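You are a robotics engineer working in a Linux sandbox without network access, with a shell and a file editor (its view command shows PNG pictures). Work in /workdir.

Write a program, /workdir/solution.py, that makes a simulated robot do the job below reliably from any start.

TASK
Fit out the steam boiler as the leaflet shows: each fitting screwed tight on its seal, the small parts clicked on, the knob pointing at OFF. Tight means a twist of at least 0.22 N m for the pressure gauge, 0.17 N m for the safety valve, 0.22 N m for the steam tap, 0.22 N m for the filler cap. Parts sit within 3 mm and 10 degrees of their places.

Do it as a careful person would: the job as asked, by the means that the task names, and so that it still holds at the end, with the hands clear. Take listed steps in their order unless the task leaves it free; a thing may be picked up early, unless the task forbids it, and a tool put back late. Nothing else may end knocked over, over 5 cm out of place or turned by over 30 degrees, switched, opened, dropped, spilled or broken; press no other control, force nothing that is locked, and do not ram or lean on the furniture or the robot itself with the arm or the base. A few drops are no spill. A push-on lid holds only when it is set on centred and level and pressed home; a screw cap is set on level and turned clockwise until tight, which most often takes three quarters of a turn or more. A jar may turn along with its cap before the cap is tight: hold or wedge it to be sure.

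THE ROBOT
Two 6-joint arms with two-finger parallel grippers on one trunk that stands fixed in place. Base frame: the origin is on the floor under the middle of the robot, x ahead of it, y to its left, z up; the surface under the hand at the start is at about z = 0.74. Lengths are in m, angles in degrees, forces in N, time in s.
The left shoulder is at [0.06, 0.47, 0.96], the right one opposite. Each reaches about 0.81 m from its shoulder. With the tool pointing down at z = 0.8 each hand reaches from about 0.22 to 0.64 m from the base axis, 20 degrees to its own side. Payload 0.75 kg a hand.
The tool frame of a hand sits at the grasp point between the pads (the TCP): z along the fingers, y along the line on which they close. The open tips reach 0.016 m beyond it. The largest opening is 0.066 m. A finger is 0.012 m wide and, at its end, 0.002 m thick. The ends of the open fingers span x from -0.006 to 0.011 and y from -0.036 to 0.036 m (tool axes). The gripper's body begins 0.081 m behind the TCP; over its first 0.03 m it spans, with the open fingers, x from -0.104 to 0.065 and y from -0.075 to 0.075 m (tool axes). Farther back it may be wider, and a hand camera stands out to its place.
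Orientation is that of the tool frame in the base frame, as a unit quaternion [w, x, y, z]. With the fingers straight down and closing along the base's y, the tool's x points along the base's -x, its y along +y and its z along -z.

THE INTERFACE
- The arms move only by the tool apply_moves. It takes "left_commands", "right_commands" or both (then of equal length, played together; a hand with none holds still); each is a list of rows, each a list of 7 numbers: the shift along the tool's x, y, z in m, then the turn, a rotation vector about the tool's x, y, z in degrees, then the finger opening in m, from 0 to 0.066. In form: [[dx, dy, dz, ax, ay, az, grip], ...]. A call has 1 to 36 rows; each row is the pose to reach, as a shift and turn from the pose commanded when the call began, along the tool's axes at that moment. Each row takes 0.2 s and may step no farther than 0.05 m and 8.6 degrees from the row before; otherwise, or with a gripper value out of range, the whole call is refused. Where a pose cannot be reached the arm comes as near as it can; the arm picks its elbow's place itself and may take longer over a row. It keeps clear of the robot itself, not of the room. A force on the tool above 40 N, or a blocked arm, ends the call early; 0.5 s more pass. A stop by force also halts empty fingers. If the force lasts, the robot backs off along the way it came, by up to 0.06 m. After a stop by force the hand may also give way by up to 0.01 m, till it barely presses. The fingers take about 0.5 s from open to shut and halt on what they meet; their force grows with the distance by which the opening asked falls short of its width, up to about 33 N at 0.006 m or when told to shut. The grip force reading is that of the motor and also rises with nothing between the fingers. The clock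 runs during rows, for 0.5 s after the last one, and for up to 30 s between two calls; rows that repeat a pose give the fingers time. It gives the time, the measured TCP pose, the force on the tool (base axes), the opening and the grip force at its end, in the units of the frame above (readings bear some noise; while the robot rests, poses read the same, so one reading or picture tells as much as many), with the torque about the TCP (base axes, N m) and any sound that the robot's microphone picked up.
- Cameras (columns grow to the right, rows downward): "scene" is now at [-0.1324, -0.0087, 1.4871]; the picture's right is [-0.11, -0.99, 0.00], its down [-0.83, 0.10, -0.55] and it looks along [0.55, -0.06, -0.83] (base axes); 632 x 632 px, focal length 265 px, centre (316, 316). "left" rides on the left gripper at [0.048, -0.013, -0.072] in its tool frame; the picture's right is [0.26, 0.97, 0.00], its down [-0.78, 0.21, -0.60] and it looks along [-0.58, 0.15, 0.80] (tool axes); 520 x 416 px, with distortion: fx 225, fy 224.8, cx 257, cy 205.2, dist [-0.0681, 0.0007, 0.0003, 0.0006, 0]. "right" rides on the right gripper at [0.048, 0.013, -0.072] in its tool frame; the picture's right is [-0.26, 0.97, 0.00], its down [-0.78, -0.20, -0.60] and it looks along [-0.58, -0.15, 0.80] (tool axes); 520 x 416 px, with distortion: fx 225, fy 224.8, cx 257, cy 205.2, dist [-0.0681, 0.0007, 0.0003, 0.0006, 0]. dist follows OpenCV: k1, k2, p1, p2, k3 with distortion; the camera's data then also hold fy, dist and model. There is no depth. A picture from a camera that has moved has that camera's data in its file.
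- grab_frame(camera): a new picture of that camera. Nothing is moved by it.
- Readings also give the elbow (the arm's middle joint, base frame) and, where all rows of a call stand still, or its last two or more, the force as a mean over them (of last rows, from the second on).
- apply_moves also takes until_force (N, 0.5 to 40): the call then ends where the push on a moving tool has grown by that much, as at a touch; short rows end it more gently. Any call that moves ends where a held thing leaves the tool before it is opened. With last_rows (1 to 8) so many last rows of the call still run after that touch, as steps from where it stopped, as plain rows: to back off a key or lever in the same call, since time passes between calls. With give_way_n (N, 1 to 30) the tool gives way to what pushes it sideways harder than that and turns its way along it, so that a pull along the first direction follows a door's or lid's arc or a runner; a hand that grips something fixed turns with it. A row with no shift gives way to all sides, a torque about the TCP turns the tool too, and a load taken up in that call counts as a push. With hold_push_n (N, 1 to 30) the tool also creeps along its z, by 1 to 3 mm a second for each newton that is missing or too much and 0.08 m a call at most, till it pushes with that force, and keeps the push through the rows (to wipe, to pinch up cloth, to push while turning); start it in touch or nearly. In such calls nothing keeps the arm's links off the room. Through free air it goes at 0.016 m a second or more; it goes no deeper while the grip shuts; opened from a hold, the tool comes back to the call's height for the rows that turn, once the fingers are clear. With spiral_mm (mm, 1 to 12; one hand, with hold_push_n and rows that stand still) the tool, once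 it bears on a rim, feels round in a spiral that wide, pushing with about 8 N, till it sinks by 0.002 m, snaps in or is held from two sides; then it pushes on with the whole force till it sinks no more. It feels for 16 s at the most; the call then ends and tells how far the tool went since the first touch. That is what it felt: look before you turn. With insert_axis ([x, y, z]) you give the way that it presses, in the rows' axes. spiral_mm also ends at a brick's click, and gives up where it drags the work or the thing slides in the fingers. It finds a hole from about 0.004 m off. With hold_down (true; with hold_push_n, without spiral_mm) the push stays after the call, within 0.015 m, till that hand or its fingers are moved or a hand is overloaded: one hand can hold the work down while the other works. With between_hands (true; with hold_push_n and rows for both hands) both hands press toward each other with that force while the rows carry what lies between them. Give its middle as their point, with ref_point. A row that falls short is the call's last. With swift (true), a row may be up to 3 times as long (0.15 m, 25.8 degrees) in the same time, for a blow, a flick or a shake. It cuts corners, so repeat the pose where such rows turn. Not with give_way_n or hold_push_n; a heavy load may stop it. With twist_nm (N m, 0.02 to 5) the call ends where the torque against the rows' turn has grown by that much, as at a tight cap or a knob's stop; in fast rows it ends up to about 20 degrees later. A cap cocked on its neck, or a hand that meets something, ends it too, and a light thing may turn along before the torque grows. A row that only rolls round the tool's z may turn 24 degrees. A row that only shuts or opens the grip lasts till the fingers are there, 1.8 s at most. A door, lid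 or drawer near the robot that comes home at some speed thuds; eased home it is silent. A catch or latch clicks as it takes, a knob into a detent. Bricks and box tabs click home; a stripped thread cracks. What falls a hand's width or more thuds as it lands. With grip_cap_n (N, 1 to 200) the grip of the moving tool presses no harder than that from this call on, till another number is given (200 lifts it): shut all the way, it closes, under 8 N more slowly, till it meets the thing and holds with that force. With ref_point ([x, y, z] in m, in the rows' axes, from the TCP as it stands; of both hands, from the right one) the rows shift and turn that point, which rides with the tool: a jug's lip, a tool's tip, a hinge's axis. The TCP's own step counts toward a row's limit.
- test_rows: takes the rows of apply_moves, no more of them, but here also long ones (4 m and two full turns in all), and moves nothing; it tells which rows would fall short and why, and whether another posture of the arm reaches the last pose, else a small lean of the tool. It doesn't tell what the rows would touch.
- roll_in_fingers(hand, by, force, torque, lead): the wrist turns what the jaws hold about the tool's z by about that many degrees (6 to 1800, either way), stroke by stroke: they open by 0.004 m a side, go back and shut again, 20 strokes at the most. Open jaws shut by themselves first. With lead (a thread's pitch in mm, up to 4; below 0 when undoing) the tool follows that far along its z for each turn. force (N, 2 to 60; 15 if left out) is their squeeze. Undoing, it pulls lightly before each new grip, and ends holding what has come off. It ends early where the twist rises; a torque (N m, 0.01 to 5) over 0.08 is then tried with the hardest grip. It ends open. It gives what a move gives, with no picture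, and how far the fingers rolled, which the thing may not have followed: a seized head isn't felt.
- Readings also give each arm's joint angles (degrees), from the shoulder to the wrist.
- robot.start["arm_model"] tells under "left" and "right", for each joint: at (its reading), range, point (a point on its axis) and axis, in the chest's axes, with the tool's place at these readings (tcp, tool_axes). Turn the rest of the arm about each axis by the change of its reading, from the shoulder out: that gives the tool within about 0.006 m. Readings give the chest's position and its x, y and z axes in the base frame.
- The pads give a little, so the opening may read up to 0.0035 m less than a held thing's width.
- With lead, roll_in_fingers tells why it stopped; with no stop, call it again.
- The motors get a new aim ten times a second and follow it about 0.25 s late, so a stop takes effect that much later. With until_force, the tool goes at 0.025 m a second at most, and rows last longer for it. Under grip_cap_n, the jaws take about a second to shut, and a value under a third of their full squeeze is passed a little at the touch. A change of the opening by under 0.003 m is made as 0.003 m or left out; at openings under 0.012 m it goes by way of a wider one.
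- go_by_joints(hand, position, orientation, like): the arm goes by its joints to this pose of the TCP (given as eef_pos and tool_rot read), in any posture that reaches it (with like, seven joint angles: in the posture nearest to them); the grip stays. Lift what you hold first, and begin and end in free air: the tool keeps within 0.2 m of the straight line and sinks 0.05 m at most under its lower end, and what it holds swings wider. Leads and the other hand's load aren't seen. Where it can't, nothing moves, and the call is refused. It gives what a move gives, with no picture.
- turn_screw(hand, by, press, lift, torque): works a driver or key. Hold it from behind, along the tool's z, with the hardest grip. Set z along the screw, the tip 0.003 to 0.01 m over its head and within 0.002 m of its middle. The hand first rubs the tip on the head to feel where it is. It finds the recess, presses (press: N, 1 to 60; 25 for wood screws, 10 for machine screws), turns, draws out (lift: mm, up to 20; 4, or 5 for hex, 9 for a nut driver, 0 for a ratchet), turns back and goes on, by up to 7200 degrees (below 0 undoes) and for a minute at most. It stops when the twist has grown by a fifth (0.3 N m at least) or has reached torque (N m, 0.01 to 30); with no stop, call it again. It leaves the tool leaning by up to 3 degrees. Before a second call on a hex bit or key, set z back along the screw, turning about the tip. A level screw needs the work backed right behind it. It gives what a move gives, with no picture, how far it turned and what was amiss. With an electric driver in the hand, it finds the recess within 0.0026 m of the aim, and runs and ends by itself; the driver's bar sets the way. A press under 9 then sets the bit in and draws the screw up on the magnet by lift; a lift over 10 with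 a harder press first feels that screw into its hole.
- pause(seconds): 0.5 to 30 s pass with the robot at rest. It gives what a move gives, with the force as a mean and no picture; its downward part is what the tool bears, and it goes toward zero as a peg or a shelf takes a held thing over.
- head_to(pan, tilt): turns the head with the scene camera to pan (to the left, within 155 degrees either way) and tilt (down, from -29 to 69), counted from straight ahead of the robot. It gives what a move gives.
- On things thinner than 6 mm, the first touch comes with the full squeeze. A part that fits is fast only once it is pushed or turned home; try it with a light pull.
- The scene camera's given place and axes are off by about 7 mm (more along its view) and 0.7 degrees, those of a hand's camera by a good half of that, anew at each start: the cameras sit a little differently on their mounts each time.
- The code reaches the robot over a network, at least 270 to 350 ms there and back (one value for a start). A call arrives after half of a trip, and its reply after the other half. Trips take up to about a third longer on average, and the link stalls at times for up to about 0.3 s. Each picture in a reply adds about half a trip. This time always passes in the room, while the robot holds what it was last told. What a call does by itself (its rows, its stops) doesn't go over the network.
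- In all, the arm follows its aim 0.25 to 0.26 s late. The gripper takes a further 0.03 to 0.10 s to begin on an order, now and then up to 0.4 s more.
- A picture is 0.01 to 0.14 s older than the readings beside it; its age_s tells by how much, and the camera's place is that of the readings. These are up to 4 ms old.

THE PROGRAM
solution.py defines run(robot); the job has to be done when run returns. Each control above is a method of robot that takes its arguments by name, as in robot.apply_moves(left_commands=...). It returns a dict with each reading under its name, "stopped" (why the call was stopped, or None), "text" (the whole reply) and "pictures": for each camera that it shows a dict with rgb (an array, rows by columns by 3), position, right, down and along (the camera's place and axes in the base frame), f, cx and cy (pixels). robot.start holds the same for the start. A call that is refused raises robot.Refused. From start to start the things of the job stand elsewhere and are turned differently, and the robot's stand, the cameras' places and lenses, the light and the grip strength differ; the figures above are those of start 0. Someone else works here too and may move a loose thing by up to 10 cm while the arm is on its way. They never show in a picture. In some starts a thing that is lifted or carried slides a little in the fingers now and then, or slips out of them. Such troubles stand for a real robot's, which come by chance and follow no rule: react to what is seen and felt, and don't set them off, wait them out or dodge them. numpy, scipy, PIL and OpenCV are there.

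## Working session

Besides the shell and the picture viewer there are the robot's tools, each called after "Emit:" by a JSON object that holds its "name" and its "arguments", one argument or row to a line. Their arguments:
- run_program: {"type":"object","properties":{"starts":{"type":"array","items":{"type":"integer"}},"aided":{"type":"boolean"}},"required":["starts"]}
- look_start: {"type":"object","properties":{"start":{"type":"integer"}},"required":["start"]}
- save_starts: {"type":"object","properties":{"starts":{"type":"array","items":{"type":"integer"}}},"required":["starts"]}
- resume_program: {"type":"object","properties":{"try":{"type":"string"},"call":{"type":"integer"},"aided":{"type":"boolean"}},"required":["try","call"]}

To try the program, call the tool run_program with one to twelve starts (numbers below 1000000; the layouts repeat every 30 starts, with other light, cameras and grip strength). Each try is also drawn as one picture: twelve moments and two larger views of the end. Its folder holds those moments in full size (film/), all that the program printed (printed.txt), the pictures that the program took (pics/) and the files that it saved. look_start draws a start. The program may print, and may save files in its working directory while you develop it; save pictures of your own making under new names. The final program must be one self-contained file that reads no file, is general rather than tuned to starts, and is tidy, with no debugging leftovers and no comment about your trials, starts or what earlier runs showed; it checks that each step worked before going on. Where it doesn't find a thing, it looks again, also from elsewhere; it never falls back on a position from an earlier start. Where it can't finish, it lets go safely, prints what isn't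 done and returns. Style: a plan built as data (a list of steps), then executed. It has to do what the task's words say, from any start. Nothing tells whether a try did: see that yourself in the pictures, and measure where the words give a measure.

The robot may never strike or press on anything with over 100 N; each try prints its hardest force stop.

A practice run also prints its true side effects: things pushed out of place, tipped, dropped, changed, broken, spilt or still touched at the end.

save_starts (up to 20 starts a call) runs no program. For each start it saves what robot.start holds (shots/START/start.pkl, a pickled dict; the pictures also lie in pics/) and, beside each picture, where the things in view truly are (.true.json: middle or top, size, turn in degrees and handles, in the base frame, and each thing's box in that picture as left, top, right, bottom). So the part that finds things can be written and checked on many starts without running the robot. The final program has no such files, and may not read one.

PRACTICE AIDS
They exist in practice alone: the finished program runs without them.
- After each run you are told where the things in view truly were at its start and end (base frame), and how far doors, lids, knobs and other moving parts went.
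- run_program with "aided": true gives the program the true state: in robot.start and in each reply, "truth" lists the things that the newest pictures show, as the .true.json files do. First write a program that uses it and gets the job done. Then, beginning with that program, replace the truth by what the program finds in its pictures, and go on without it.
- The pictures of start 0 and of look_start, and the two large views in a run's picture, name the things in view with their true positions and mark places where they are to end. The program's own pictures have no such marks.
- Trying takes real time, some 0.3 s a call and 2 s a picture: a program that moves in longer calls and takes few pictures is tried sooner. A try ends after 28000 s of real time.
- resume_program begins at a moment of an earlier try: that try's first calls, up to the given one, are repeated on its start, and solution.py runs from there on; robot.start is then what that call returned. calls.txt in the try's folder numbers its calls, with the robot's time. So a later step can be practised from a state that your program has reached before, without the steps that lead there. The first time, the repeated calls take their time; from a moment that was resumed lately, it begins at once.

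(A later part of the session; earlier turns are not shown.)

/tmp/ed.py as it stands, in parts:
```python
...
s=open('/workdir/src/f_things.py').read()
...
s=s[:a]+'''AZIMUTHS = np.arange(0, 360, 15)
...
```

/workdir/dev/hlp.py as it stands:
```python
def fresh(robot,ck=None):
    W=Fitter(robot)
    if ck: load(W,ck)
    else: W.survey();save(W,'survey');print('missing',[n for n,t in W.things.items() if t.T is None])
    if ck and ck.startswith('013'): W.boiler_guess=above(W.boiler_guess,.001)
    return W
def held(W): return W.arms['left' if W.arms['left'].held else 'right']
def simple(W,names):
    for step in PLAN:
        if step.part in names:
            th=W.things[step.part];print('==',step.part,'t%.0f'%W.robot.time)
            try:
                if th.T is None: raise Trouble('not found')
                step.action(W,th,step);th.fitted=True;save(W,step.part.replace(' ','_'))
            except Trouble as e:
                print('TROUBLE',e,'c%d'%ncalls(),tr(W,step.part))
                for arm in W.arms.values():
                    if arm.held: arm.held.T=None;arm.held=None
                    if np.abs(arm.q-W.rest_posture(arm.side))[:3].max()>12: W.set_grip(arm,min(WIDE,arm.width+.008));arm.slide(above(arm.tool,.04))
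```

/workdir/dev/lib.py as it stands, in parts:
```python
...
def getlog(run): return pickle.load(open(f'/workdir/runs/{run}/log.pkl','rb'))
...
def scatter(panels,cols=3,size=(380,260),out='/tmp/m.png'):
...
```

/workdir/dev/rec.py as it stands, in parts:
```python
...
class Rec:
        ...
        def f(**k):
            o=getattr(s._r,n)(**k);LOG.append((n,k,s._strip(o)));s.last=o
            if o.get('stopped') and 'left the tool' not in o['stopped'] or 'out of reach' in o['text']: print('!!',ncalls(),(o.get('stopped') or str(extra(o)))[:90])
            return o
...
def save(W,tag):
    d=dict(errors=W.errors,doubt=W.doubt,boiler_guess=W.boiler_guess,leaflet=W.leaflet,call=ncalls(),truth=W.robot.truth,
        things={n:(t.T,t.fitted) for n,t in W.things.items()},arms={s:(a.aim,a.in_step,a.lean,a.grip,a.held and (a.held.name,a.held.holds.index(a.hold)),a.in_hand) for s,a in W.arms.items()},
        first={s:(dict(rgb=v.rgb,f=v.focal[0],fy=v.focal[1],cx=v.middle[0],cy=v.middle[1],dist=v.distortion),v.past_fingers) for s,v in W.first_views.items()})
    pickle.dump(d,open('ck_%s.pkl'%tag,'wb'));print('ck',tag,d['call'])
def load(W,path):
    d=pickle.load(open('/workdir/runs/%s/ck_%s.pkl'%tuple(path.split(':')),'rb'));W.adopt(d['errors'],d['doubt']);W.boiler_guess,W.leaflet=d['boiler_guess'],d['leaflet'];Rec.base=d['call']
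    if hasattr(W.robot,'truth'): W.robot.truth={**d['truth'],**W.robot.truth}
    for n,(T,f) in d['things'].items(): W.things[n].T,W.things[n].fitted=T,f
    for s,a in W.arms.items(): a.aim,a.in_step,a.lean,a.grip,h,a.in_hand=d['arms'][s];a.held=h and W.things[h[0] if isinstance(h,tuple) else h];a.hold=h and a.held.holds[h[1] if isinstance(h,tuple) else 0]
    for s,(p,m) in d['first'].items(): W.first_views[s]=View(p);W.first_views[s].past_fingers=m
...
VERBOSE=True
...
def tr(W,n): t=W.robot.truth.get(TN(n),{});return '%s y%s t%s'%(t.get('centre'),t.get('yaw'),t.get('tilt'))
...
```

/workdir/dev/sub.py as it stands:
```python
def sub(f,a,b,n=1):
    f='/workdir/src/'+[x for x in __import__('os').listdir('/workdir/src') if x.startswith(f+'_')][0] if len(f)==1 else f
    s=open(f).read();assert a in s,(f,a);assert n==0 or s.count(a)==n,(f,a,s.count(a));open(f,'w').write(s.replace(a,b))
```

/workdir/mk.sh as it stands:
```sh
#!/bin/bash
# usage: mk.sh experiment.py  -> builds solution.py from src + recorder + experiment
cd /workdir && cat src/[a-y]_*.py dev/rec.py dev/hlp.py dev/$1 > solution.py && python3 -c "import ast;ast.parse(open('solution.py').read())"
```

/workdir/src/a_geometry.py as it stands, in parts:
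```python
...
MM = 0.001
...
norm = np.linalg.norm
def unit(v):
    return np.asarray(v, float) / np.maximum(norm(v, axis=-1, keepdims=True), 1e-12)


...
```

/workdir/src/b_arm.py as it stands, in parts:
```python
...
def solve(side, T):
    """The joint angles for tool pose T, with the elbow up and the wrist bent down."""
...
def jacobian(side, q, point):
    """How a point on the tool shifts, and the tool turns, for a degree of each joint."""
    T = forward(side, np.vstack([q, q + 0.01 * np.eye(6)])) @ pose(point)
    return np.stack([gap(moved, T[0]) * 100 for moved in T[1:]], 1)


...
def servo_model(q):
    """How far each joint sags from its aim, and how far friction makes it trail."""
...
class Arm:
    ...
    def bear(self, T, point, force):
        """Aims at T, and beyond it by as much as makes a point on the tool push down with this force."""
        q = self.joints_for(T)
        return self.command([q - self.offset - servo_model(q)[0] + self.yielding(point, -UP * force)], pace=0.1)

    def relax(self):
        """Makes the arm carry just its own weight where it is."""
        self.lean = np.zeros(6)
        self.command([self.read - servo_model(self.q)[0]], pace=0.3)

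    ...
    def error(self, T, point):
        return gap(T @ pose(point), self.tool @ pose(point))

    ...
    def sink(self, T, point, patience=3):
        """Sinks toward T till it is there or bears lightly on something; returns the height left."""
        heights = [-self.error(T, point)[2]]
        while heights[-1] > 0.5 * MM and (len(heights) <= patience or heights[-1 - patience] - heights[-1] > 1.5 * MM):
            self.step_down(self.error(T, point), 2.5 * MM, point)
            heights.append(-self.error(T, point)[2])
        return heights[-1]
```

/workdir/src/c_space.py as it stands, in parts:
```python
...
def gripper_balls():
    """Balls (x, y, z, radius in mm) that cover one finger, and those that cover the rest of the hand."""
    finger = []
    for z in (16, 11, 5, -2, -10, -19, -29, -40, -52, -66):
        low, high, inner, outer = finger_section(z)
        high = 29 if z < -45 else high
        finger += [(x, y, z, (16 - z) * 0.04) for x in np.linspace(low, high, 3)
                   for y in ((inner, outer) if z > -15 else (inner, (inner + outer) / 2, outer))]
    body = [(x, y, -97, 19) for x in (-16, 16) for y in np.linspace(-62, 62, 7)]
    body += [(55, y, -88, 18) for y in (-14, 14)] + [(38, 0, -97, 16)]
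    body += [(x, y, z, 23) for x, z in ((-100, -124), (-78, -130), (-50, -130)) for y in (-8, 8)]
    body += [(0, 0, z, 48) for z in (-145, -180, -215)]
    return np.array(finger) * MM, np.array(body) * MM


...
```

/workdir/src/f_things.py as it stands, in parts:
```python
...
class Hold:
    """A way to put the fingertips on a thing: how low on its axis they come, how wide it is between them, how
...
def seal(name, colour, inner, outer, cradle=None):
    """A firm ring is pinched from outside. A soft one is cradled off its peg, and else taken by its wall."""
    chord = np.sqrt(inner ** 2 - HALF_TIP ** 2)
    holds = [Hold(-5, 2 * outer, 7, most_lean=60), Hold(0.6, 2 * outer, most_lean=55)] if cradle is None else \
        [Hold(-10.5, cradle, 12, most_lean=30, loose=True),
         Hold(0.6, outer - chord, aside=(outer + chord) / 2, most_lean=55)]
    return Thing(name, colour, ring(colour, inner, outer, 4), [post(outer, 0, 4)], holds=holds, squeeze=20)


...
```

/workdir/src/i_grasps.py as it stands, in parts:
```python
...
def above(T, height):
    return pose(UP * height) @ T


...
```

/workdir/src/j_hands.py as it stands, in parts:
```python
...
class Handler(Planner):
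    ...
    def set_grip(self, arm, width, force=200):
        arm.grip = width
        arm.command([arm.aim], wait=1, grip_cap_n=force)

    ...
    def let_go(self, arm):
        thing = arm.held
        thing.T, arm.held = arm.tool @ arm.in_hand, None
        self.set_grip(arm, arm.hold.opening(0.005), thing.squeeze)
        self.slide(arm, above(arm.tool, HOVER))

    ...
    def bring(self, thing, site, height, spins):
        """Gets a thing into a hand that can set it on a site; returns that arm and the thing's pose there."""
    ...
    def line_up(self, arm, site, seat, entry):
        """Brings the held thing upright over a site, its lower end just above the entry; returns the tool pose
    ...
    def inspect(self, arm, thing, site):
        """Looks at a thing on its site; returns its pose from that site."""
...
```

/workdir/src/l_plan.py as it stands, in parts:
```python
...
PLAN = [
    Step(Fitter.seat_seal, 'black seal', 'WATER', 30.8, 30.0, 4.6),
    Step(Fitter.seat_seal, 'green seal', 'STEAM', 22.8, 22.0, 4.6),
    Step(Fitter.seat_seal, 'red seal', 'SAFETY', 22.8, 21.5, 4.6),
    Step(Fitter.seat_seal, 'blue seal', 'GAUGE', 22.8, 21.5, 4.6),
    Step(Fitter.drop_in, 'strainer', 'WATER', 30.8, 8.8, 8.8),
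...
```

View /tmp/m.png

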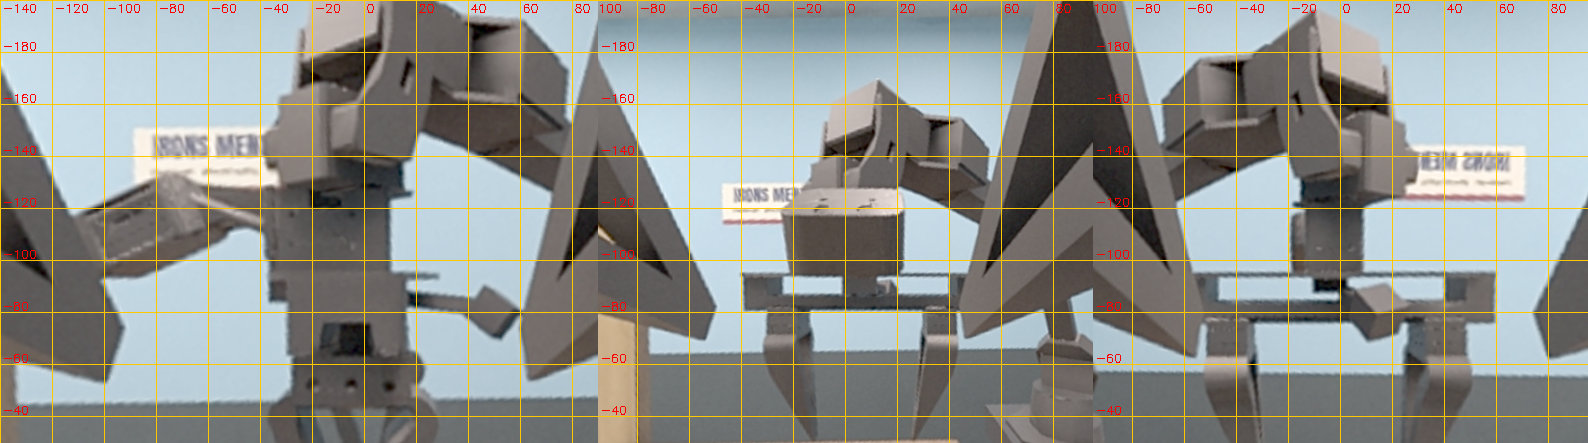

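```bash
cd /workdir && cat dev/sub.py && cat > /tmp/p.py <<'EOF'
exec(open('/workdir/dev/sub.py').read())
sub('c',"""    body += [(x, y, z, 23) for x, z in ((-100, -124), (-78, -130), (-50, -130)) for y in (-8, 8)]
""","""    body += [(x, y, z, 14) for x, z in ((-96, -110), (-78, -119), (-50, -118)) for y in (-10, 10)]
    body += [(x, y, z, 5) for x, z in ((-100, -96), (-83, -104), (-65, -112), (-109, -116)) for y in (-20, -7, 7, 20)]
""")
sub('f',"[Hold(-5, 2 * outer, 7, most_lean=60), Hold(0.6, 2 * outer, most_lean=55)]","[Hold(-1.5, 2 * outer, most_lean=60), Hold(0.6, 2 * outer, most_lean=55)]")
EOF
python3 /tmp/p.py && cat > dev/e23.py <<'EOF'
def pinch_push(W,name):
    step=[s for s in PLAN if s.part==name][0];thing=W.things[name]
    arm,rest=W.bring(thing,step.site,step.seat+2,step.spins)
    W.set_grip(arm,0)
    target=W.line_up(arm,step.site,rest,step.entry*MM);point=arm.in_hand[:3,3]
    W.report_peck(arm,step,(0,0),target);save(W,'over_'+name[:3])
    arm.sink(target,point);W.report_peck(arm,step,(0,0),target)
    for force in (6,10,14,18,22,26,29,32,34):
        left=-arm.error(target,point)[2]
        went=arm.bear(above(target,left-.002),point,force)
        W.report_press(arm,thing,force,target,point)
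        if not went or norm(arm.force)>35 or left<-.002: break
    arm.relax();W.let_go(arm);print(tr(W,name));W.report_seat(thing,step,W.inspect(arm,thing,step.site))
def main(robot):
    global VERBOSE;VERBOSE=False
    W=fresh(robot,CK+':survey')
    for n in ('red seal','blue seal'):
        try: pinch_push(W,n)
        except Trouble as e: print('TROUBLE',e);return
EOF
echo "CK='063_start0'" > /tmp/ck.py; cat dev/e23.py /tmp/ck.py > dev/e23a.py; ./mk.sh e23a.py
```

```text
def sub(f,a,b,n=1):
    f='/workdir/src/'+[x for x in __import__('os').listdir('/workdir/src') if x.startswith(f+'_')][0] if len(f)==1 else f
    s=open(f).read();assert a in s,(f,a);assert n==0 or s.count(a)==n,(f,a,s.count(a));open(f,'w').write(s.replace(a,b))
```

Emit:
{"name": "resume_program", "arguments": {
  "try": "063_start0",
  "call": 48,
  "aided": true
}}

```text
start 0: the program ran to its end; ended at 248 s after 91 calls; force stops 0; side effects: none; picture: runs/065_start0/film.png
truly, at the start (base frame, m): blue seal middle [0.454, 0.379, 0.764], turned -118.0 degrees; red seal middle [0.421, 0.317, 0.764], turned -118.0 degrees; green seal middle [0.52, 0.344, 0.764], turned -118.0 degrees; black seal middle [0.487, 0.282, 0.764], turned -118.0 degrees; strainer middle [0.291, 0.23, 0.759], turned 105.0 degrees; pressure gauge middle [0.568, -0.437, 0.762], turned 49.0 degrees; safety valve middle [0.642, -0.297, 0.753], turned 118.0 degrees; steam tap middle [0.306, -0.402, 0.751], turned 27.0 degrees; filler cap middle [0.57, -0.311, 0.773], turned 96.0 degrees; red handwheel middle [0.374, -0.261, 0.748], turned -95.0 degrees; green lamp lens middle [0.317, -0.006, 0.748], turned -40.0 degrees; heat knob middle [0.69, -0.181, 0.75], turned -176.0 degrees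; blue outlet stopper middle [0.388, -0.465, 0.75], turned -123.0 degrees; stopper stand middle [0.305, -0.205, 0.75], turned -90.0 degrees; seal board middle [0.473, 0.329, 0.754], turned -118.0 degrees
truly, at the end (base frame, m): blue seal middle [0.494, 0.106, 0.851], turned -22.0 degrees; red seal middle [0.494, 0.006, 0.857], turned 152.0 degrees; green seal middle [0.518, 0.345, 0.764], turned -117.0 degrees; black seal middle [0.486, 0.282, 0.764], turned -117.0 degrees; strainer middle [0.291, 0.23, 0.759], turned 105.0 degrees; pressure gauge middle [0.568, -0.437, 0.762], turned 49.0 degrees; safety valve middle [0.642, -0.297, 0.753], turned 118.0 degrees; steam tap middle [0.306, -0.402, 0.751], turned 27.0 degrees; filler cap middle [0.57, -0.311, 0.773], turned 96.0 degrees; red handwheel middle [0.374, -0.261, 0.748], turned -95.0 degrees; red lamp lens middle [0.598, 0.043, 0.748], turned 179.0 degrees; green lamp lens middle [0.317, -0.006, 0.748], turned -40.0 degrees; heat knob middle [0.69, -0.181, 0.75], turned -176.0 degrees; blue outlet stopper middle [0.388, -0.465, 0.75], turned -123.0 degrees; seal board middle [0.471, 0.329, 0.754], turned -117.0 degrees; leaflet middle [0.787, 0.07, 0.873], turned -85.0 degrees
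 plan red seal c48 cost 2.1 left hold 0 final True tilts 30 30
  peck c76 [0. 0.] err [-0.5  0.2 16.2  0.2  0.  -0. ] w 23.8 [0.494, 0.006, 0.865] y151.0 t0 
ck over_red 76
  peck c80 [0. 0.] err [ 1.1 -1.4 13.7 -0.3 -0.3  0. ] w 23.8 [0.496, 0.005, 0.863] y152.0 t0 
  press 6 [ 1.1 -1.2 13.1] [ 11. -10.   5.] [0.496, 0.005, 0.862] y152.0 t0 
  press 10 [ 0.7 -0.8 12.6] [ 11. -10.   6.] [0.496, 0.005, 0.862] y152.0 t0 
  press 14 [ 0.1 -0.3 11.5] [ 4. -4.  7.] [0.495, 0.006, 0.861] y152.0 t0 
  press 18 [-0.3  0.2 10.6] [-5.  4.  9.] [0.494, 0.006, 0.86] y152.0 t0 
  press 22 [-0.5  0.3  9.9] [ 5. -6. 14.] [0.494, 0.006, 0.859] y151.0 t0 
  press 26 [-0.5  0.4  8.8] [ 1. -3. 13.] [0.494, 0.006, 0.858] y151.0 t0 
  press 29 [-0.6  0.4  8.5] [-0. -1. 16.] [0.494, 0.006, 0.858] y151.0 t0 
  press 32 [-0.7  0.4  8.4] [ 18. -20.  21.] [0.494, 0.006, 0.858] y151.0 t0 
  press 34 [-0.6  0.3  7.9] [ 6. -7. 19.] [0.494, 0.006, 0.857] y151.0 t0 
[0.494, 0.006, 0.857] y152.0 t1
  seat c93 [-0.9  0.8 15.2] tilt 0.1 head -90 [0.494, 0.006, 0.857] y152.0 t1
 plan blue seal c93 cost 1.4 left hold 0 final True tilts 7 7
  peck c120 [0. 0.] err [ 0.1  0.4 17.6 -0.3  0.2 -0.3] w 22.4 [0.495, 0.106, 0.866] y-22.0 t2 
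ck over_blu 120
  peck c126 [0. 0.] err [ 1.3 -0.5 12.4 -0.2 -0.3  0.1] w 22.4 [0.496, 0.105, 0.861] y-22.0 t2 
  press 6 [ 1.2 -0.4 12. ] [ 7. -6.  6.] [0.496, 0.105, 0.861] y-22.0 t2 
  press 10 [ 0.6 -0.2 11.8] [-5.  4.  3.] [0.495, 0.105, 0.86] y-22.0 t2 
  press 14 [-0.5  0.3  9.9] [ 12. -10.  11.] [0.494, 0.106, 0.859] y-22.0 t2 
  press 18 [-0.5  0.5  9.1] [-5.  4.  9.] [0.494, 0.106, 0.858] y-22.0 t2 
  press 22 [-0.5  0.5  8.6] [ 11. -10.  16.] [0.494, 0.106, 0.857] y-22.0 t2 
  press 26 [-0.6  0.4  6.1] [ 8. -6. 16.] [0.494, 0.106, 0.855] y-22.0 t2 
  press 29 [-0.8  0.3  3.8] [10. -7. 19.] [0.494, 0.106, 0.852] y-22.0 t2 
  press 32 [-0.7  0.1  1.7] [ 15. -11.  22.] [0.494, 0.106, 0.851] y-22.0 t2 
  press 34 [-0.5  0.1  1.6] [ 12. -10.  27.] [0.494, 0.106, 0.85] y-22.0 t2 
[0.494, 0.106, 0.851] y-22.0 t2
  seat c139 [-0.9  0.5  8.1] tilt 0.2 head 104 [0.494, 0.106, 0.851] y-22.0 t2
```

```bash
cd /workdir && cat > dev/t44.py <<'EOF'
exec(open('/workdir/dev/lib.py').read())
L=getlog(sys.argv[1]);a,b=int(sys.argv[2]),int(sys.argv[3]);c=int(sys.argv[4])
for n,k,o in L[1:]:
    if not n.startswith('note'): c+=1;last=o;continue
    if n=='note:servo' and a<=c<=b and k['ok']:
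        s=k['h'];F=np.r_[last[s+'_contact_force'],last[s+'_ft_torque']];J=jacobian(s,k['read'],np.zeros(3));J[:3]=np.degrees(J[:3])
        tau=-J.T@F;sag,fr=servo_model(k['read']);lead=k['aim']-k['read']+sag
        print(c,'F',F[:3].round(0),'lead',lead.round(1),'tau',tau.round(1),'K',(tau/np.radians(lead)).round(0)[1:5],'d',(k['read']-k['read0']).round(1)[[1,2,4]])
print(k['read'] if 'read' in k else '')
EOF
python3 dev/t44.py 065_start0 74 90 48; python3 dev/t44.py 065_start0 124 136 48
```

```text
74 F [0. 1. 4.] lead [-0.1  1.4  0.2 -0.2 -0.2  0.2] tau [-0.4  2.2  1.  -0.  -0.1 -0. ] K [ 88. 352.   9.  48.] d [ 0.3 -0.1 -0.2]
75 F [-1.  2.  5.] lead [-0.1  1.5 -0.1 -0.1  0.1  0.1] tau [-0.6  2.4  0.8 -0.  -0.4  0. ] K [  92. -438.   18. -360.] d [-0.   0.3 -0.2]
76 F [-9. 10.  2.] lead [-0.   1.4 -0.1 -0.3  0.   0.2] tau [-0.2  0.2 -2.7 -0.1 -2.1  0. ] K [    8.  1599.    19. -3633.] d [ 0.2 -0.2  0.1]
77 F [-3.  4.  4.] lead [-0.   1.5  0.  -0.3 -0.2  0.3] tau [-0.4  1.8 -0.1 -0.1 -0.8  0. ] K [  69. -169.    9.  201.] d [ 0.1  0.  -0.1]
78 F [0. 2. 6.] lead [-0.   1.6  0.2 -0.3 -0.4  0.3] tau [-0.8  3.4  1.6 -0.1 -0.1  0. ] K [122. 559.  18.  10.] d [ 0.1  0.  -0.2]
79 F [0. 0. 8.] lead [ 0.   1.6  0.5 -0.5 -0.5  0.5] tau [-0.2  4.7  2.7  0.   0.3  0. ] K [170. 309.  -5. -41.] d [ 0.2 -0.1 -0.3]
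80 F [ 4. -4. 12.] lead [ 0.   1.6  0.8 -0.5 -0.5  0.5] tau [-0.1  7.1  5.3  0.1  1.5 -0. ] K [ 253.  394.  -11. -161.] d [ 0.   0.1 -0.2]
81 F [ 11. -10.   5.] lead [ 0.   0.7  0.6  0.1  0.5 -0. ] tau [-0.6  4.6  6.   0.   3.1  0. ] K [360. 539.  29. 344.] d [ 0.   0.1 -0.1]
82 F [ 11. -10.   6.] lead [-0.   1.3  0.9  0.2  0.6 -0.1] tau [-0.7  5.   6.3  0.1  3.4  0. ] K [219. 424.  39. 326.] d [-0.   0.1  0. ]
83 F [ 4. -4.  7.] lead [0.  1.9 0.8 0.  1.  0.2] tau [-0.   5.2  4.5  0.2  2.1 -0. ] K [ 154.  308. 1025.  124.] d [-0.1  0.4 -0.3]
84 F [-5.  4.  9.] lead [ 0.1  2.5  1.1 -0.1  1.   0.4] tau [ 0.2  5.6  2.3  0.1  0.4 -0.1] K [129. 114. -32.  25.] d [0.  0.1 0.1]
85 F [ 5. -6. 14.] lead [ 0.   3.   1.3  0.2  1.2 -0. ] tau [ 0.4 10.4  8.3  0.2  3.4 -0.1] K [195. 355.  71. 164.] d [-0.   0.2 -0.2]
86 F [ 1. -3. 13.] lead [ 0.   3.6  1.4  0.2  1.6 -0. ] tau [ 0.6  9.3  6.6  0.3  2.6 -0.1] K [148. 265.  82.  91.] d [-0.   0.3 -0.4]
87 F [-0. -1. 16.] lead [0.  4.  1.7 0.2 1.7 0. ] tau [ 0.5 10.8  7.1  0.3  2.6  0. ] K [153. 241.  88.  87.] d [ 0.   0.  -0.1]
88 F [ 18. -20.  21.] lead [-0.1  4.4  2.   0.7  1.7 -0.4] tau [ 0.2 15.1 15.   0.5  6.4 -0. ] K [196. 439.  38. 212.] d [ 0. -0.  0.]
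89 F [ 6. -7. 19.] lead [ 0.   4.7  2.   0.5  2.  -0. ] tau [ 0.2 13.8 10.8  0.3  4.5 -0.1] K [169. 310.  33. 127.] d [ 0.   0.1 -0.2]
90 F [ 3. -3. -1.] lead [ 0.1  0.  -0.  -0.2  0.1  0.2] tau [-0.4 -0.2  0.9 -0.2  0.9 -0.1] K [ -284. -1113.    40.   487.] d [-0.   0.  -0.1]

124 F [-5.  5.  9.] lead [-0.1  1.7  0.5  0.3 -0.7  0. ] tau [-0.4  4.   0.5 -0.1 -1.6 -0. ] K [135.  57. -26. 126.] d [ 0.1 -0.1 -0.1]
125 F [ 5. -4. 13.] lead [-0.1  1.7  0.8  0.2 -0.8 -0. ] tau [0.2 7.1 5.3 0.1 1.1 0.1] K [233. 394.  13. -78.] d [ 0.1  0.  -0.2]
126 F [ 2. -2. 14.] lead [-0.1  1.9  1.   0.2 -1.   0. ] tau [-0.   7.4  4.6 -0.   0.4  0.1] K [228. 266.  -1. -24.] d [-0.   0.1 -0.2]
127 F [ 7. -6.  6.] lead [-0.   0.8  0.4 -0.1  0.3 -0.1] tau [-0.   4.1  4.4 -0.2  2.1 -0. ] K [295. 605.  86. 411.] d [-0.   0.1 -0.1]
128 F [-5.  4.  3.] lead [-0.   1.2  0.8 -0.1  0.1 -0. ] tau [-0.   1.7 -0.3 -0.1 -0.7 -0. ] K [  78.  -24.   96. -540.] d [ 0.  -0.1  0.2]
129 F [ 12. -10.  11.] lead [ 0.1  1.7  0.6 -0.4  0.4  0.2] tau [-0.2  7.1  7.4 -0.3  3.  -0.1] K [233. 742.  50. 417.] d [-0.   0.5 -0.3]
130 F [-5.  4.  9.] lead [-0.   2.3  0.9 -0.2  0.2  0. ] tau [-0.   4.8  1.3 -0.2 -0.7 -0.1] K [ 122.   82.   57. -183.] d [ 0.   0.  -0.1]
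131 F [ 11. -10.  16.] lead [-0.   2.8  1.  -0.3  0.5 -0. ] tau [ 0.6  9.9  8.9 -0.1  3.2 -0.1] K [199. 528.  24. 330.] d [-0.1  0.3 -0.4]
132 F [ 8. -6. 16.] lead [-0.   3.2  1.  -0.3  0.9  0. ] tau [-0.3 10.   8.1 -0.3  2.6 -0. ] K [181. 443.  64. 165.] d [ 0.2  0.2 -0.4]
133 F [10. -7. 19.] lead [-0.   3.6  1.1 -0.2  1.  -0.1] tau [-0.5 11.7  9.4 -0.3  3.  -0. ] K [188. 479.  82. 163.] d [ 0.1  0.3 -0.5]
134 F [ 15. -11.  22.] lead [ 0.   3.8  1.5 -0.4  0.9 -0.1] tau [-0.5 13.9 12.  -0.4  4.  -0. ] K [208. 456.  66. 249.] d [ 0.2 -0.  -0.2]
135 F [ 12. -10.  27.] lead [-0.   4.2  1.7 -0.3  0.7 -0.1] tau [ 0.  16.1 12.5 -0.3  3.5 -0.1] K [220. 409.  69. 273.] d [-0.   0.  -0.1]
136 F [-17.  15.  -9.] lead [-0.   0.1 -0.1  0.2 -0.1 -0.1] tau [-0.  -7.  -9.   0.1 -4.3 -0. ] K [-4139. 10178.    18.  3238.] d [-0.1  0.1  0.1]
```

```bash
cd /workdir && cat > dev/t45.py <<'EOF'
exec(open('/workdir/dev/lib.py').read())
X=[];Y=[];Q=[];FR=[];D=[];FF=[]
for run in sorted(glob.glob('runs/0[4-6]*')):
    try: L=getlog(run[5:])
    except Exception: continue
    for n,k,o in L[1:]:
        if not n.startswith('note'): last=o;lk=k;continue
        if n=='note:servo' and k['ok'] and 'left_eef_pos' in last and not any(x in lk for x in('hold_push_n','give_way_n','until_force','twist_nm')):
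            s=k['h'];F=np.r_[last[s+'_contact_force'],last[s+'_ft_torque']];J=jacobian(s,k['read'],np.zeros(3));J[:3]=np.degrees(J[:3])
            sag,fr=servo_model(k['read']);X.append(k['aim']-k['read']+sag);Y.append(-J.T@F);Q.append(k['read']);FR.append(fr);D.append(k['read']-k['read0']);FF.append(F)
X,Y,Q,FR,D,FF=map(np.array,(X,Y,Q,FR,D,FF));print(len(X))
scatter([('j%d'%j,X[:,j],Y[:,j]) for j in range(6)],3,(500,380))
for j in range(6):
    m=np.abs(X[:,j])<8;p=np.polyfit(X[m,j],Y[m,j],1);print(j,p[0]*57.3,p[1],np.std(Y[m,j]-np.polyval(p,X[m,j])))
EOF
python3 dev/t45.py
```

```text
2133
0 69.74308199214522 0.012183356185346881 0.6304144776400399
1 112.30182145119447 -0.7646987432174218 2.373695383677866
2 311.7923625007467 -0.0841442628784124 2.5073204393030935
3 5.480079488532392 0.004128160667226399 0.226139510637787
4 49.145102241989306 -0.1313246078428175 2.081913891534734
5 4.933132589458964 0.006837313505945385 0.07179924525009919
```

View /tmp/m.png

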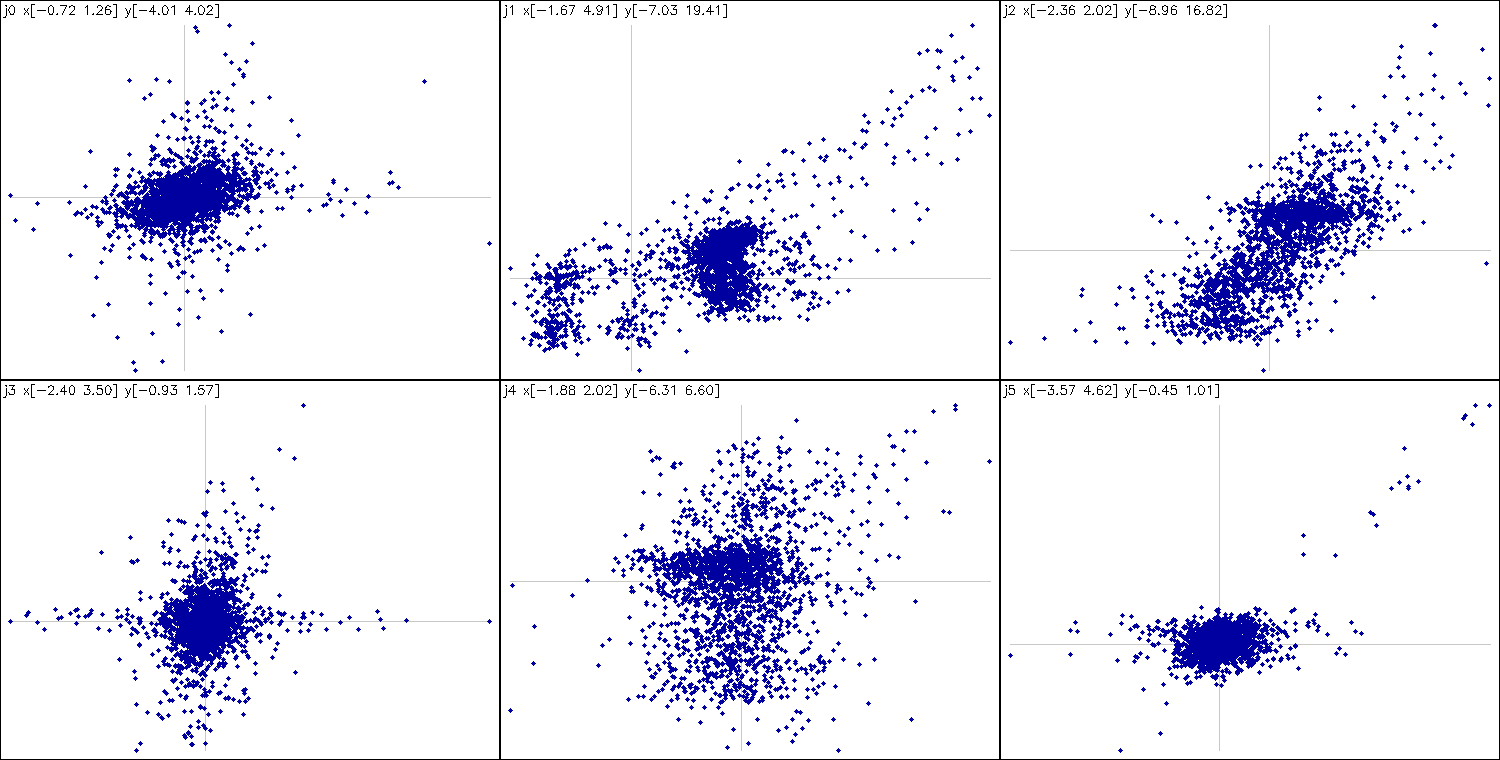

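```bash
cd /workdir && cat > dev/t46.py <<'EOF'
exec(open('/workdir/dev/lib.py').read())
R=[]
for run in sorted(glob.glob('runs/0[4-6]*')):
    try: L=getlog(run[5:])
    except Exception: continue
    for n,k,o in L[1:]:
        if not n.startswith('note'): last=o;lk=k;continue
        if n=='note:servo' and k['ok'] and 'left_eef_pos' in last and not any(x in lk for x in('hold_push_n','give_way_n','until_force','twist_nm')):
            s=k['h'];F=np.r_[last[s+'_contact_force'],last[s+'_ft_torque']];J=jacobian(s,k['read'],np.zeros(3));J[:3]=np.degrees(J[:3])
            sag,fr=servo_model(k['read']);R.append((k['aim']-k['read']+sag,F,J,k['read'],fr,k['read']-k['read0'],len(lk[s+'_commands']),k['aim']-k['aim0']))
X,F,J,Q,FR,D,N,DA=map(np.array,zip(*R));pickle.dump((X,F,J,Q,FR,D,N,DA),open('/tmp/servo.pkl','wb'))
free=(X[:,1]<1.7)
J3=J[:,:3,:3];t3=-np.einsum('nij,ni->nj',J3,F[:,:3])
P=[]
for j in range(3): P+=[('t%d vs lead'%j,X[free,j],t3[free,j])]
for j in range(3): P+=[('t%d vs d'%j,np.clip(D[free&(N<3),j],-.6,.6),t3[free&(N<3),j])]
P+=[('t1 vs t2',t3[free,2],t3[free,1]),('t2 vs elbow',Q[free,2],t3[free,2]),('t2 vs d4',np.clip(D[free&(N<3),4],-.6,.6),t3[free&(N<3),2])]
scatter(P,3,(500,330))
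EOF
python3 dev/t46.py
```

```text
(no output)
```

View /tmp/m.png

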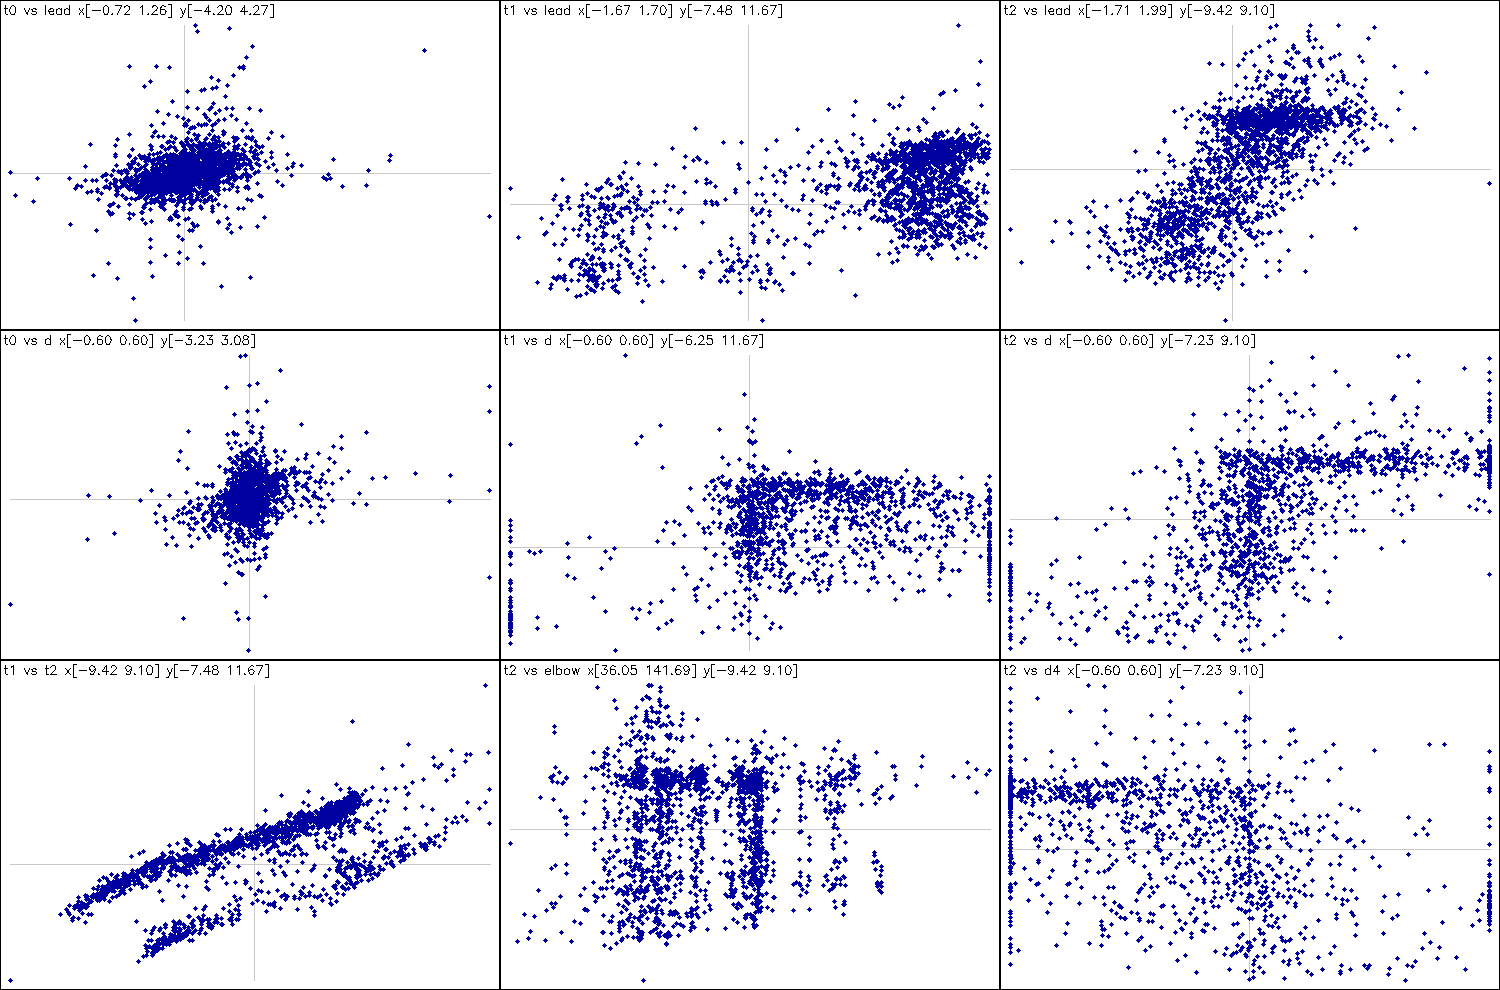

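```bash
cd /workdir && cat > dev/t47.py <<'EOF'
exec(open('/workdir/dev/lib.py').read())
X,F,J,Q,FR,D,N,DA=pickle.load(open('/tmp/servo.pkl','rb'))
_,sh,el,ro,pi,_=np.radians(Q).T;si,co=np.sin(sh+el),np.cos(sh+el);up=.06*np.cos(sh)+.3*np.sin(sh);fo=.3*si;ha=.2*(si*np.cos(pi)+co*np.sin(pi)*np.cos(ro));one=1+0*sh
feats=[(j,np.radians(X[:,j])) for j in range(6)]+[(1,f) for f in (one,up,fo,ha)]+[(2,f) for f in (one,fo,ha)]+[(4,ha)]
def test(name,M):
    A=np.stack([-M[:,:3,j]*f[:,None] for j,f in feats],-1).reshape(-1,len(feats));y=F[:,:3].ravel();w=np.ones(len(y))
    for i in range(5):
        p=np.linalg.lstsq(A*w[:,None],y*w,rcond=None)[0];r=y-A@p;w=1/np.sqrt(1+(r/3)**2)
    print(name,'rms %.2f med %.2f of %.2f'%(r.std(),np.median(np.abs(r)),y.std()),p.round(1))
T=np.swapaxes(J,1,2)
for lam in (0,.01,.03,.06,.1):
    test('v %.2f'%lam,np.linalg.inv(J[:,:3]@T[:,:,:3]+lam**2*np.eye(3))@J[:,:3])
    test('6 %.2f'%lam,np.linalg.inv(J@T+lam**2*np.eye(6))@J)
M=np.zeros((len(J),3,6));M[:,:,:3]=np.linalg.inv(T[:,:3,:3]);test('3',M)
EOF
python3 dev/t47.py
```

```text
v 0.00 rms 4.90 med 2.23 of 7.49 [ 80.6 132.8 380.2 137.  207.4   0.   -0.8  -4.3   2.6   3.2  -0.5   2.9   9.9  -8.4]
6 0.00 rms 5.04 med 2.32 of 7.49 [ 59.8  99.2 150.3  13.5 -67.3 -14.5   0.9   2.2  -6.   -5.    1.   -1.9  -6.4  -8.9]
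v 0.01 rms 4.90 med 2.23 of 7.49 [ 80.7 132.9 380.9 137.  207.7  -0.   -0.8  -4.3   2.6   3.2  -0.5   2.9   9.9  -8.4]
6 0.01 rms 5.02 med 2.32 of 7.49 [ 60.2 100.1 151.6  13.4 -67.  -14.6   0.9   2.1  -6.   -4.9   1.   -1.9  -6.3  -8.8]
v 0.03 rms 4.89 med 2.22 of 7.49 [ 81.2 134.2 386.2 137.  210.3  -0.   -0.8  -4.3   2.4   3.2  -0.5   2.7   9.8  -8.3]
6 0.03 rms 4.92 med 2.31 of 7.49 [ 61.3 107.1 162.   11.5 -64.  -14.    0.8   1.2  -5.6  -4.3   1.   -1.8  -5.3  -7.9]
v 0.06 rms 4.88 med 2.19 of 7.49 [ 83.2 138.3 403.8 139.3 219.2  -0.   -0.7  -4.4   2.1   3.   -0.3   2.    9.5  -8.1]
6 0.06 rms 4.80 med 2.25 of 7.49 [ 59.5 124.1 192.9   3.2 -54.8  -8.9   0.7  -0.6  -4.7  -2.7   0.9  -1.8  -3.   -5.5]
v 0.10 rms 4.86 med 2.13 of 7.49 [ 88.1 146.8 443.1 146.8 239.8  -0.   -0.6  -4.4   1.2   2.5   0.    0.5   8.9  -7.8]
6 0.10 rms 4.76 med 2.16 of 7.49 [ 61.4 147.5 252.9  -4.8 -39.3  -5.1   0.6  -2.4  -3.9  -1.3   0.9  -2.4  -1.   -3.1]
3 rms 5.29 med 2.69 of 7.49 [ 41.4 110.9 181.2  -0.    0.   -0.   -1.9  -4.9   9.4   4.9  -2.    9.    3.7   0. ]
```

```bash
cd /workdir && cat > dev/t48.py <<'EOF'
exec(open('/workdir/dev/lib.py').read())
X,F,J,Q,FR,D,N,DA=pickle.load(open('/tmp/servo.pkl','rb'))
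J3=J[:,:3,:3];t3=-np.einsum('nij,ni->nj',J3,F[:,:3])
m=(X[:,1]>1.9)&(N<6)&(t3[:,1]-.55*t3[:,2]>3)
true=-np.linalg.solve(np.swapaxes(J3,1,2),(t3-[0,3.2,3.1])[...,None])[...,0]
tau=-np.einsum('nij,ni->nj',J,np.c_[true,F[:,3:]])
g=m&(D[:,2]>.08)
out=unit(np.c_[np.cos(np.radians(Q[:,0])),np.sin(np.radians(Q[:,0]))])
for i in np.flatnonzero(g): print(Q[i,[2,4]].round(0),'lead',X[i,[1,2,4]],'d',D[i,[1,2,4]],'tau',tau[i,[1,2,4]].round(1),'rad %.0f z %.0f'%(true[i,:2]@out[i],true[i,2]),'My %.2f'%(F[i,3:5]@[-out[i,1],out[i,0]]))
scatter([('j%d'%j,X[g,j],tau[g,j]) for j in (1,2,4)]+[('all j%d'%j,X[m,j],tau[m,j]) for j in (1,2,4)],3,(400,300))
EOF
python3 dev/t48.py | tail -42
```

```text
[71. 64.] lead [2.08 0.44 0.5 ] d [ 0.06  0.14 -0.2 ] tau [3.8 4.2 1.5] rad 9 z 6 My 0.36
[71. 64.] lead [2.91 1.03 0.44] d [-0.05  0.12 -0.15] tau [6.6 5.3 1.8] rad 6 z 10 My -0.37
[69. 63.] lead [ 1.9   0.21 -0.66] d [-0.04  0.08 -0.2 ] tau [ 1.  -2.9 -3.2] rad -12 z 7 My 0.71
[73. 75.] lead [ 2.1   1.16 -0.47] d [-0.12  0.51 -0.63] tau [6.6 6.1 1.6] rad 10 z 13 My 0.35
[74. 75.] lead [ 2.59  0.96 -0.17] d [-0.03  0.39 -0.59] tau [6.  3.8 0.1] rad 2 z 12 My 0.26
[73. 76.] lead [2.21 0.69 0.15] d [-0.08  0.24 -0.27] tau [4.8 3.  0.3] rad 1 z 9 My -0.24
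[77. 68.] lead [2.19 0.2  0.09] d [ 0.06  0.3  -0.44] tau [ 1.5 -3.5 -3. ] rad -18 z 5 My -0.65
[77. 68.] lead [3.95 1.1  0.01] d [-0.07  0.15 -0.24] tau [14.1  9.9  1.5] rad 8 z 27 My 0.09
[67. 43.] lead [2.06 0.72 0.83] d [-0.07  0.31 -0.3 ] tau [4.3 4.7 2.2] rad 10 z 5 My -0.03
[67. 43.] lead [2.66 0.9  1.03] d [-0.06  0.17 -0.12] tau [6.1 5.  2.2] rad 5 z 8 My -0.56
[67. 43.] lead [3.24 1.06 1.23] d [-0.06  0.17 -0.07] tau [8.7 8.4 3.7] rad 14 z 12 My -0.17
[67. 43.] lead [3.79 1.23 1.21] d [-0.04  0.14  0.17] tau [ 6.5  1.7 -0.4] rad -12 z 11 My -0.62
[67. 42.] lead [4.68 1.51 1.57] d [-0.06  0.22 -0.32] tau [16.2 13.7  5. ] rad 18 z 24 My 0.36
[71. 58.] lead [2.37 0.73 0.46] d [-0.01  0.21  0.06] tau [ 0.2 -3.2 -2.4] rad -15 z 2 My -0.44
[72. 58.] lead [2.56 0.65 0.61] d [ 0.33  0.43 -0.24] tau [3.9 2.8 0.9] rad 2 z 6 My -0.33
[72. 57.] lead [3.17 0.77 0.81] d [ 0.22  0.55 -0.94] tau [8.1 7.6 2.7] rad 12 z 13 My 0.30
[73. 56.] lead [3.87 0.84 1.05] d [-0.05  0.44 -0.81] tau [ 5.9  0.8 -1.3] rad -12 z 12 My -0.47
[73. 56.] lead [4.54 1.23 1.09] d [-0.06  0.11 -0.13] tau [13.7  9.9  2.7] rad 7 z 23 My -0.16
[60. 65.] lead [1.99 0.4  0.78] d [-0.07  0.33 -0.26] tau [4.2 4.6 2.1] rad 11 z 6 My 0.29
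[60. 65.] lead [2.44 0.46 0.97] d [ 0.07  0.3  -0.26] tau [7.1 7.4 3.3] rad 16 z 10 My 0.24
[60. 65.] lead [3.5  1.1  0.88] d [ 0.    0.09 -0.09] tau [7.  3.4 0. ] rad -3 z 12 My -0.19
[60. 65.] lead [3.76 1.26 1.08] d [ 0.11  0.09 -0.21] tau [10.3  8.2  2.6] rad 11 z 16 My 0.23
[60. 65.] lead [4.51 1.57 1.03] d [-0.08  0.17 -0.09] tau [9.8 5.3 0.4] rad -1 z 17 My 0.09
[61. 64.] lead [4.78 1.5  1.34] d [-0.04  0.21 -0.28] tau [10.5  6.3  1.1] rad 1 z 18 My -0.16
[56. 30.] lead [ 2.08  0.76 -1.38] d [-0.3   0.69 -0.96] tau [ 6.5  1.6 -1.9] rad -6 z 15 My 3.39
[65. 44.] lead [2.04 0.65 0.79] d [-0.1   0.51 -0.44] tau [4.8 4.3 1.9] rad 6 z 6 My -0.29
[65. 44.] lead [2.72 0.87 0.79] d [-0.09  0.17 -0.01] tau [4.1 1.6 0.1] rad -5 z 6 My -0.42
[66. 50.] lead [2.5  0.85 0.84] d [-0.05  0.27 -0.31] tau [4.6 2.2 0.4] rad -3 z 7 My -0.34
[66. 49.] lead [3.55 1.19 1.41] d [-0.07  0.36 -0.49] tau [11.1 10.6  4.3] rad 18 z 16 My 0.35
[66. 49.] lead [4.38 1.52 1.74] d [-0.03  0.1  -0.15] tau [15.4 13.7  5.3] rad 21 z 23 My 0.40
[67. 50.] lead [2.63 0.46 1.25] d [-0.16  0.58 -0.65] tau [7.4 8.3 3.7] rad 18 z 11 My 0.33
[67. 50.] lead [3.2  0.74 1.28] d [-0.03  0.09 -0.05] tau [7.  4.9 1.6] rad 3 z 11 My -0.25
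[67. 50.] lead [4.05 1.2  1.34] d [-0.06  0.23 -0.31] tau [14.2 12.1  4.3] rad 17 z 22 My 0.46
[67. 50.] lead [4.91 1.64 1.28] d [-0.01  0.13  0.04] tau [ 9.3  3.  -0.4] rad -13 z 16 My -0.72
[67. 40.] lead [3.05 1.35 1.19] d [-0.01  0.16 -0.19] tau [7.2 5.2 2.1] rad 3 z 10 My -0.52
[67. 40.] lead [3.6  1.43 1.65] d [-0.    0.26 -0.36] tau [6.1 3.5 1.3] rad -2 z 9 My -0.83
[67. 40.] lead [4.67 2.   2.02] d [ 0.01  0.11 -0.21] tau [10.6  7.7  3.1] rad 4 z 15 My -0.91
[65. 65.] lead [2.84 0.96 0.55] d [-0.09  0.29 -0.36] tau [6.7 5.8 1.9] rad 9 z 11 My 0.24
[65. 65.] lead [3.17 1.05 0.91] d [ 0.16  0.21 -0.36] tau [6.8 5.  1.3] rad 5 z 11 My -0.02
[65. 64.] lead [3.58 1.13 1.04] d [ 0.09  0.3  -0.45] tau [8.5 6.3 1.7] rad 7 z 14 My 0.06
```

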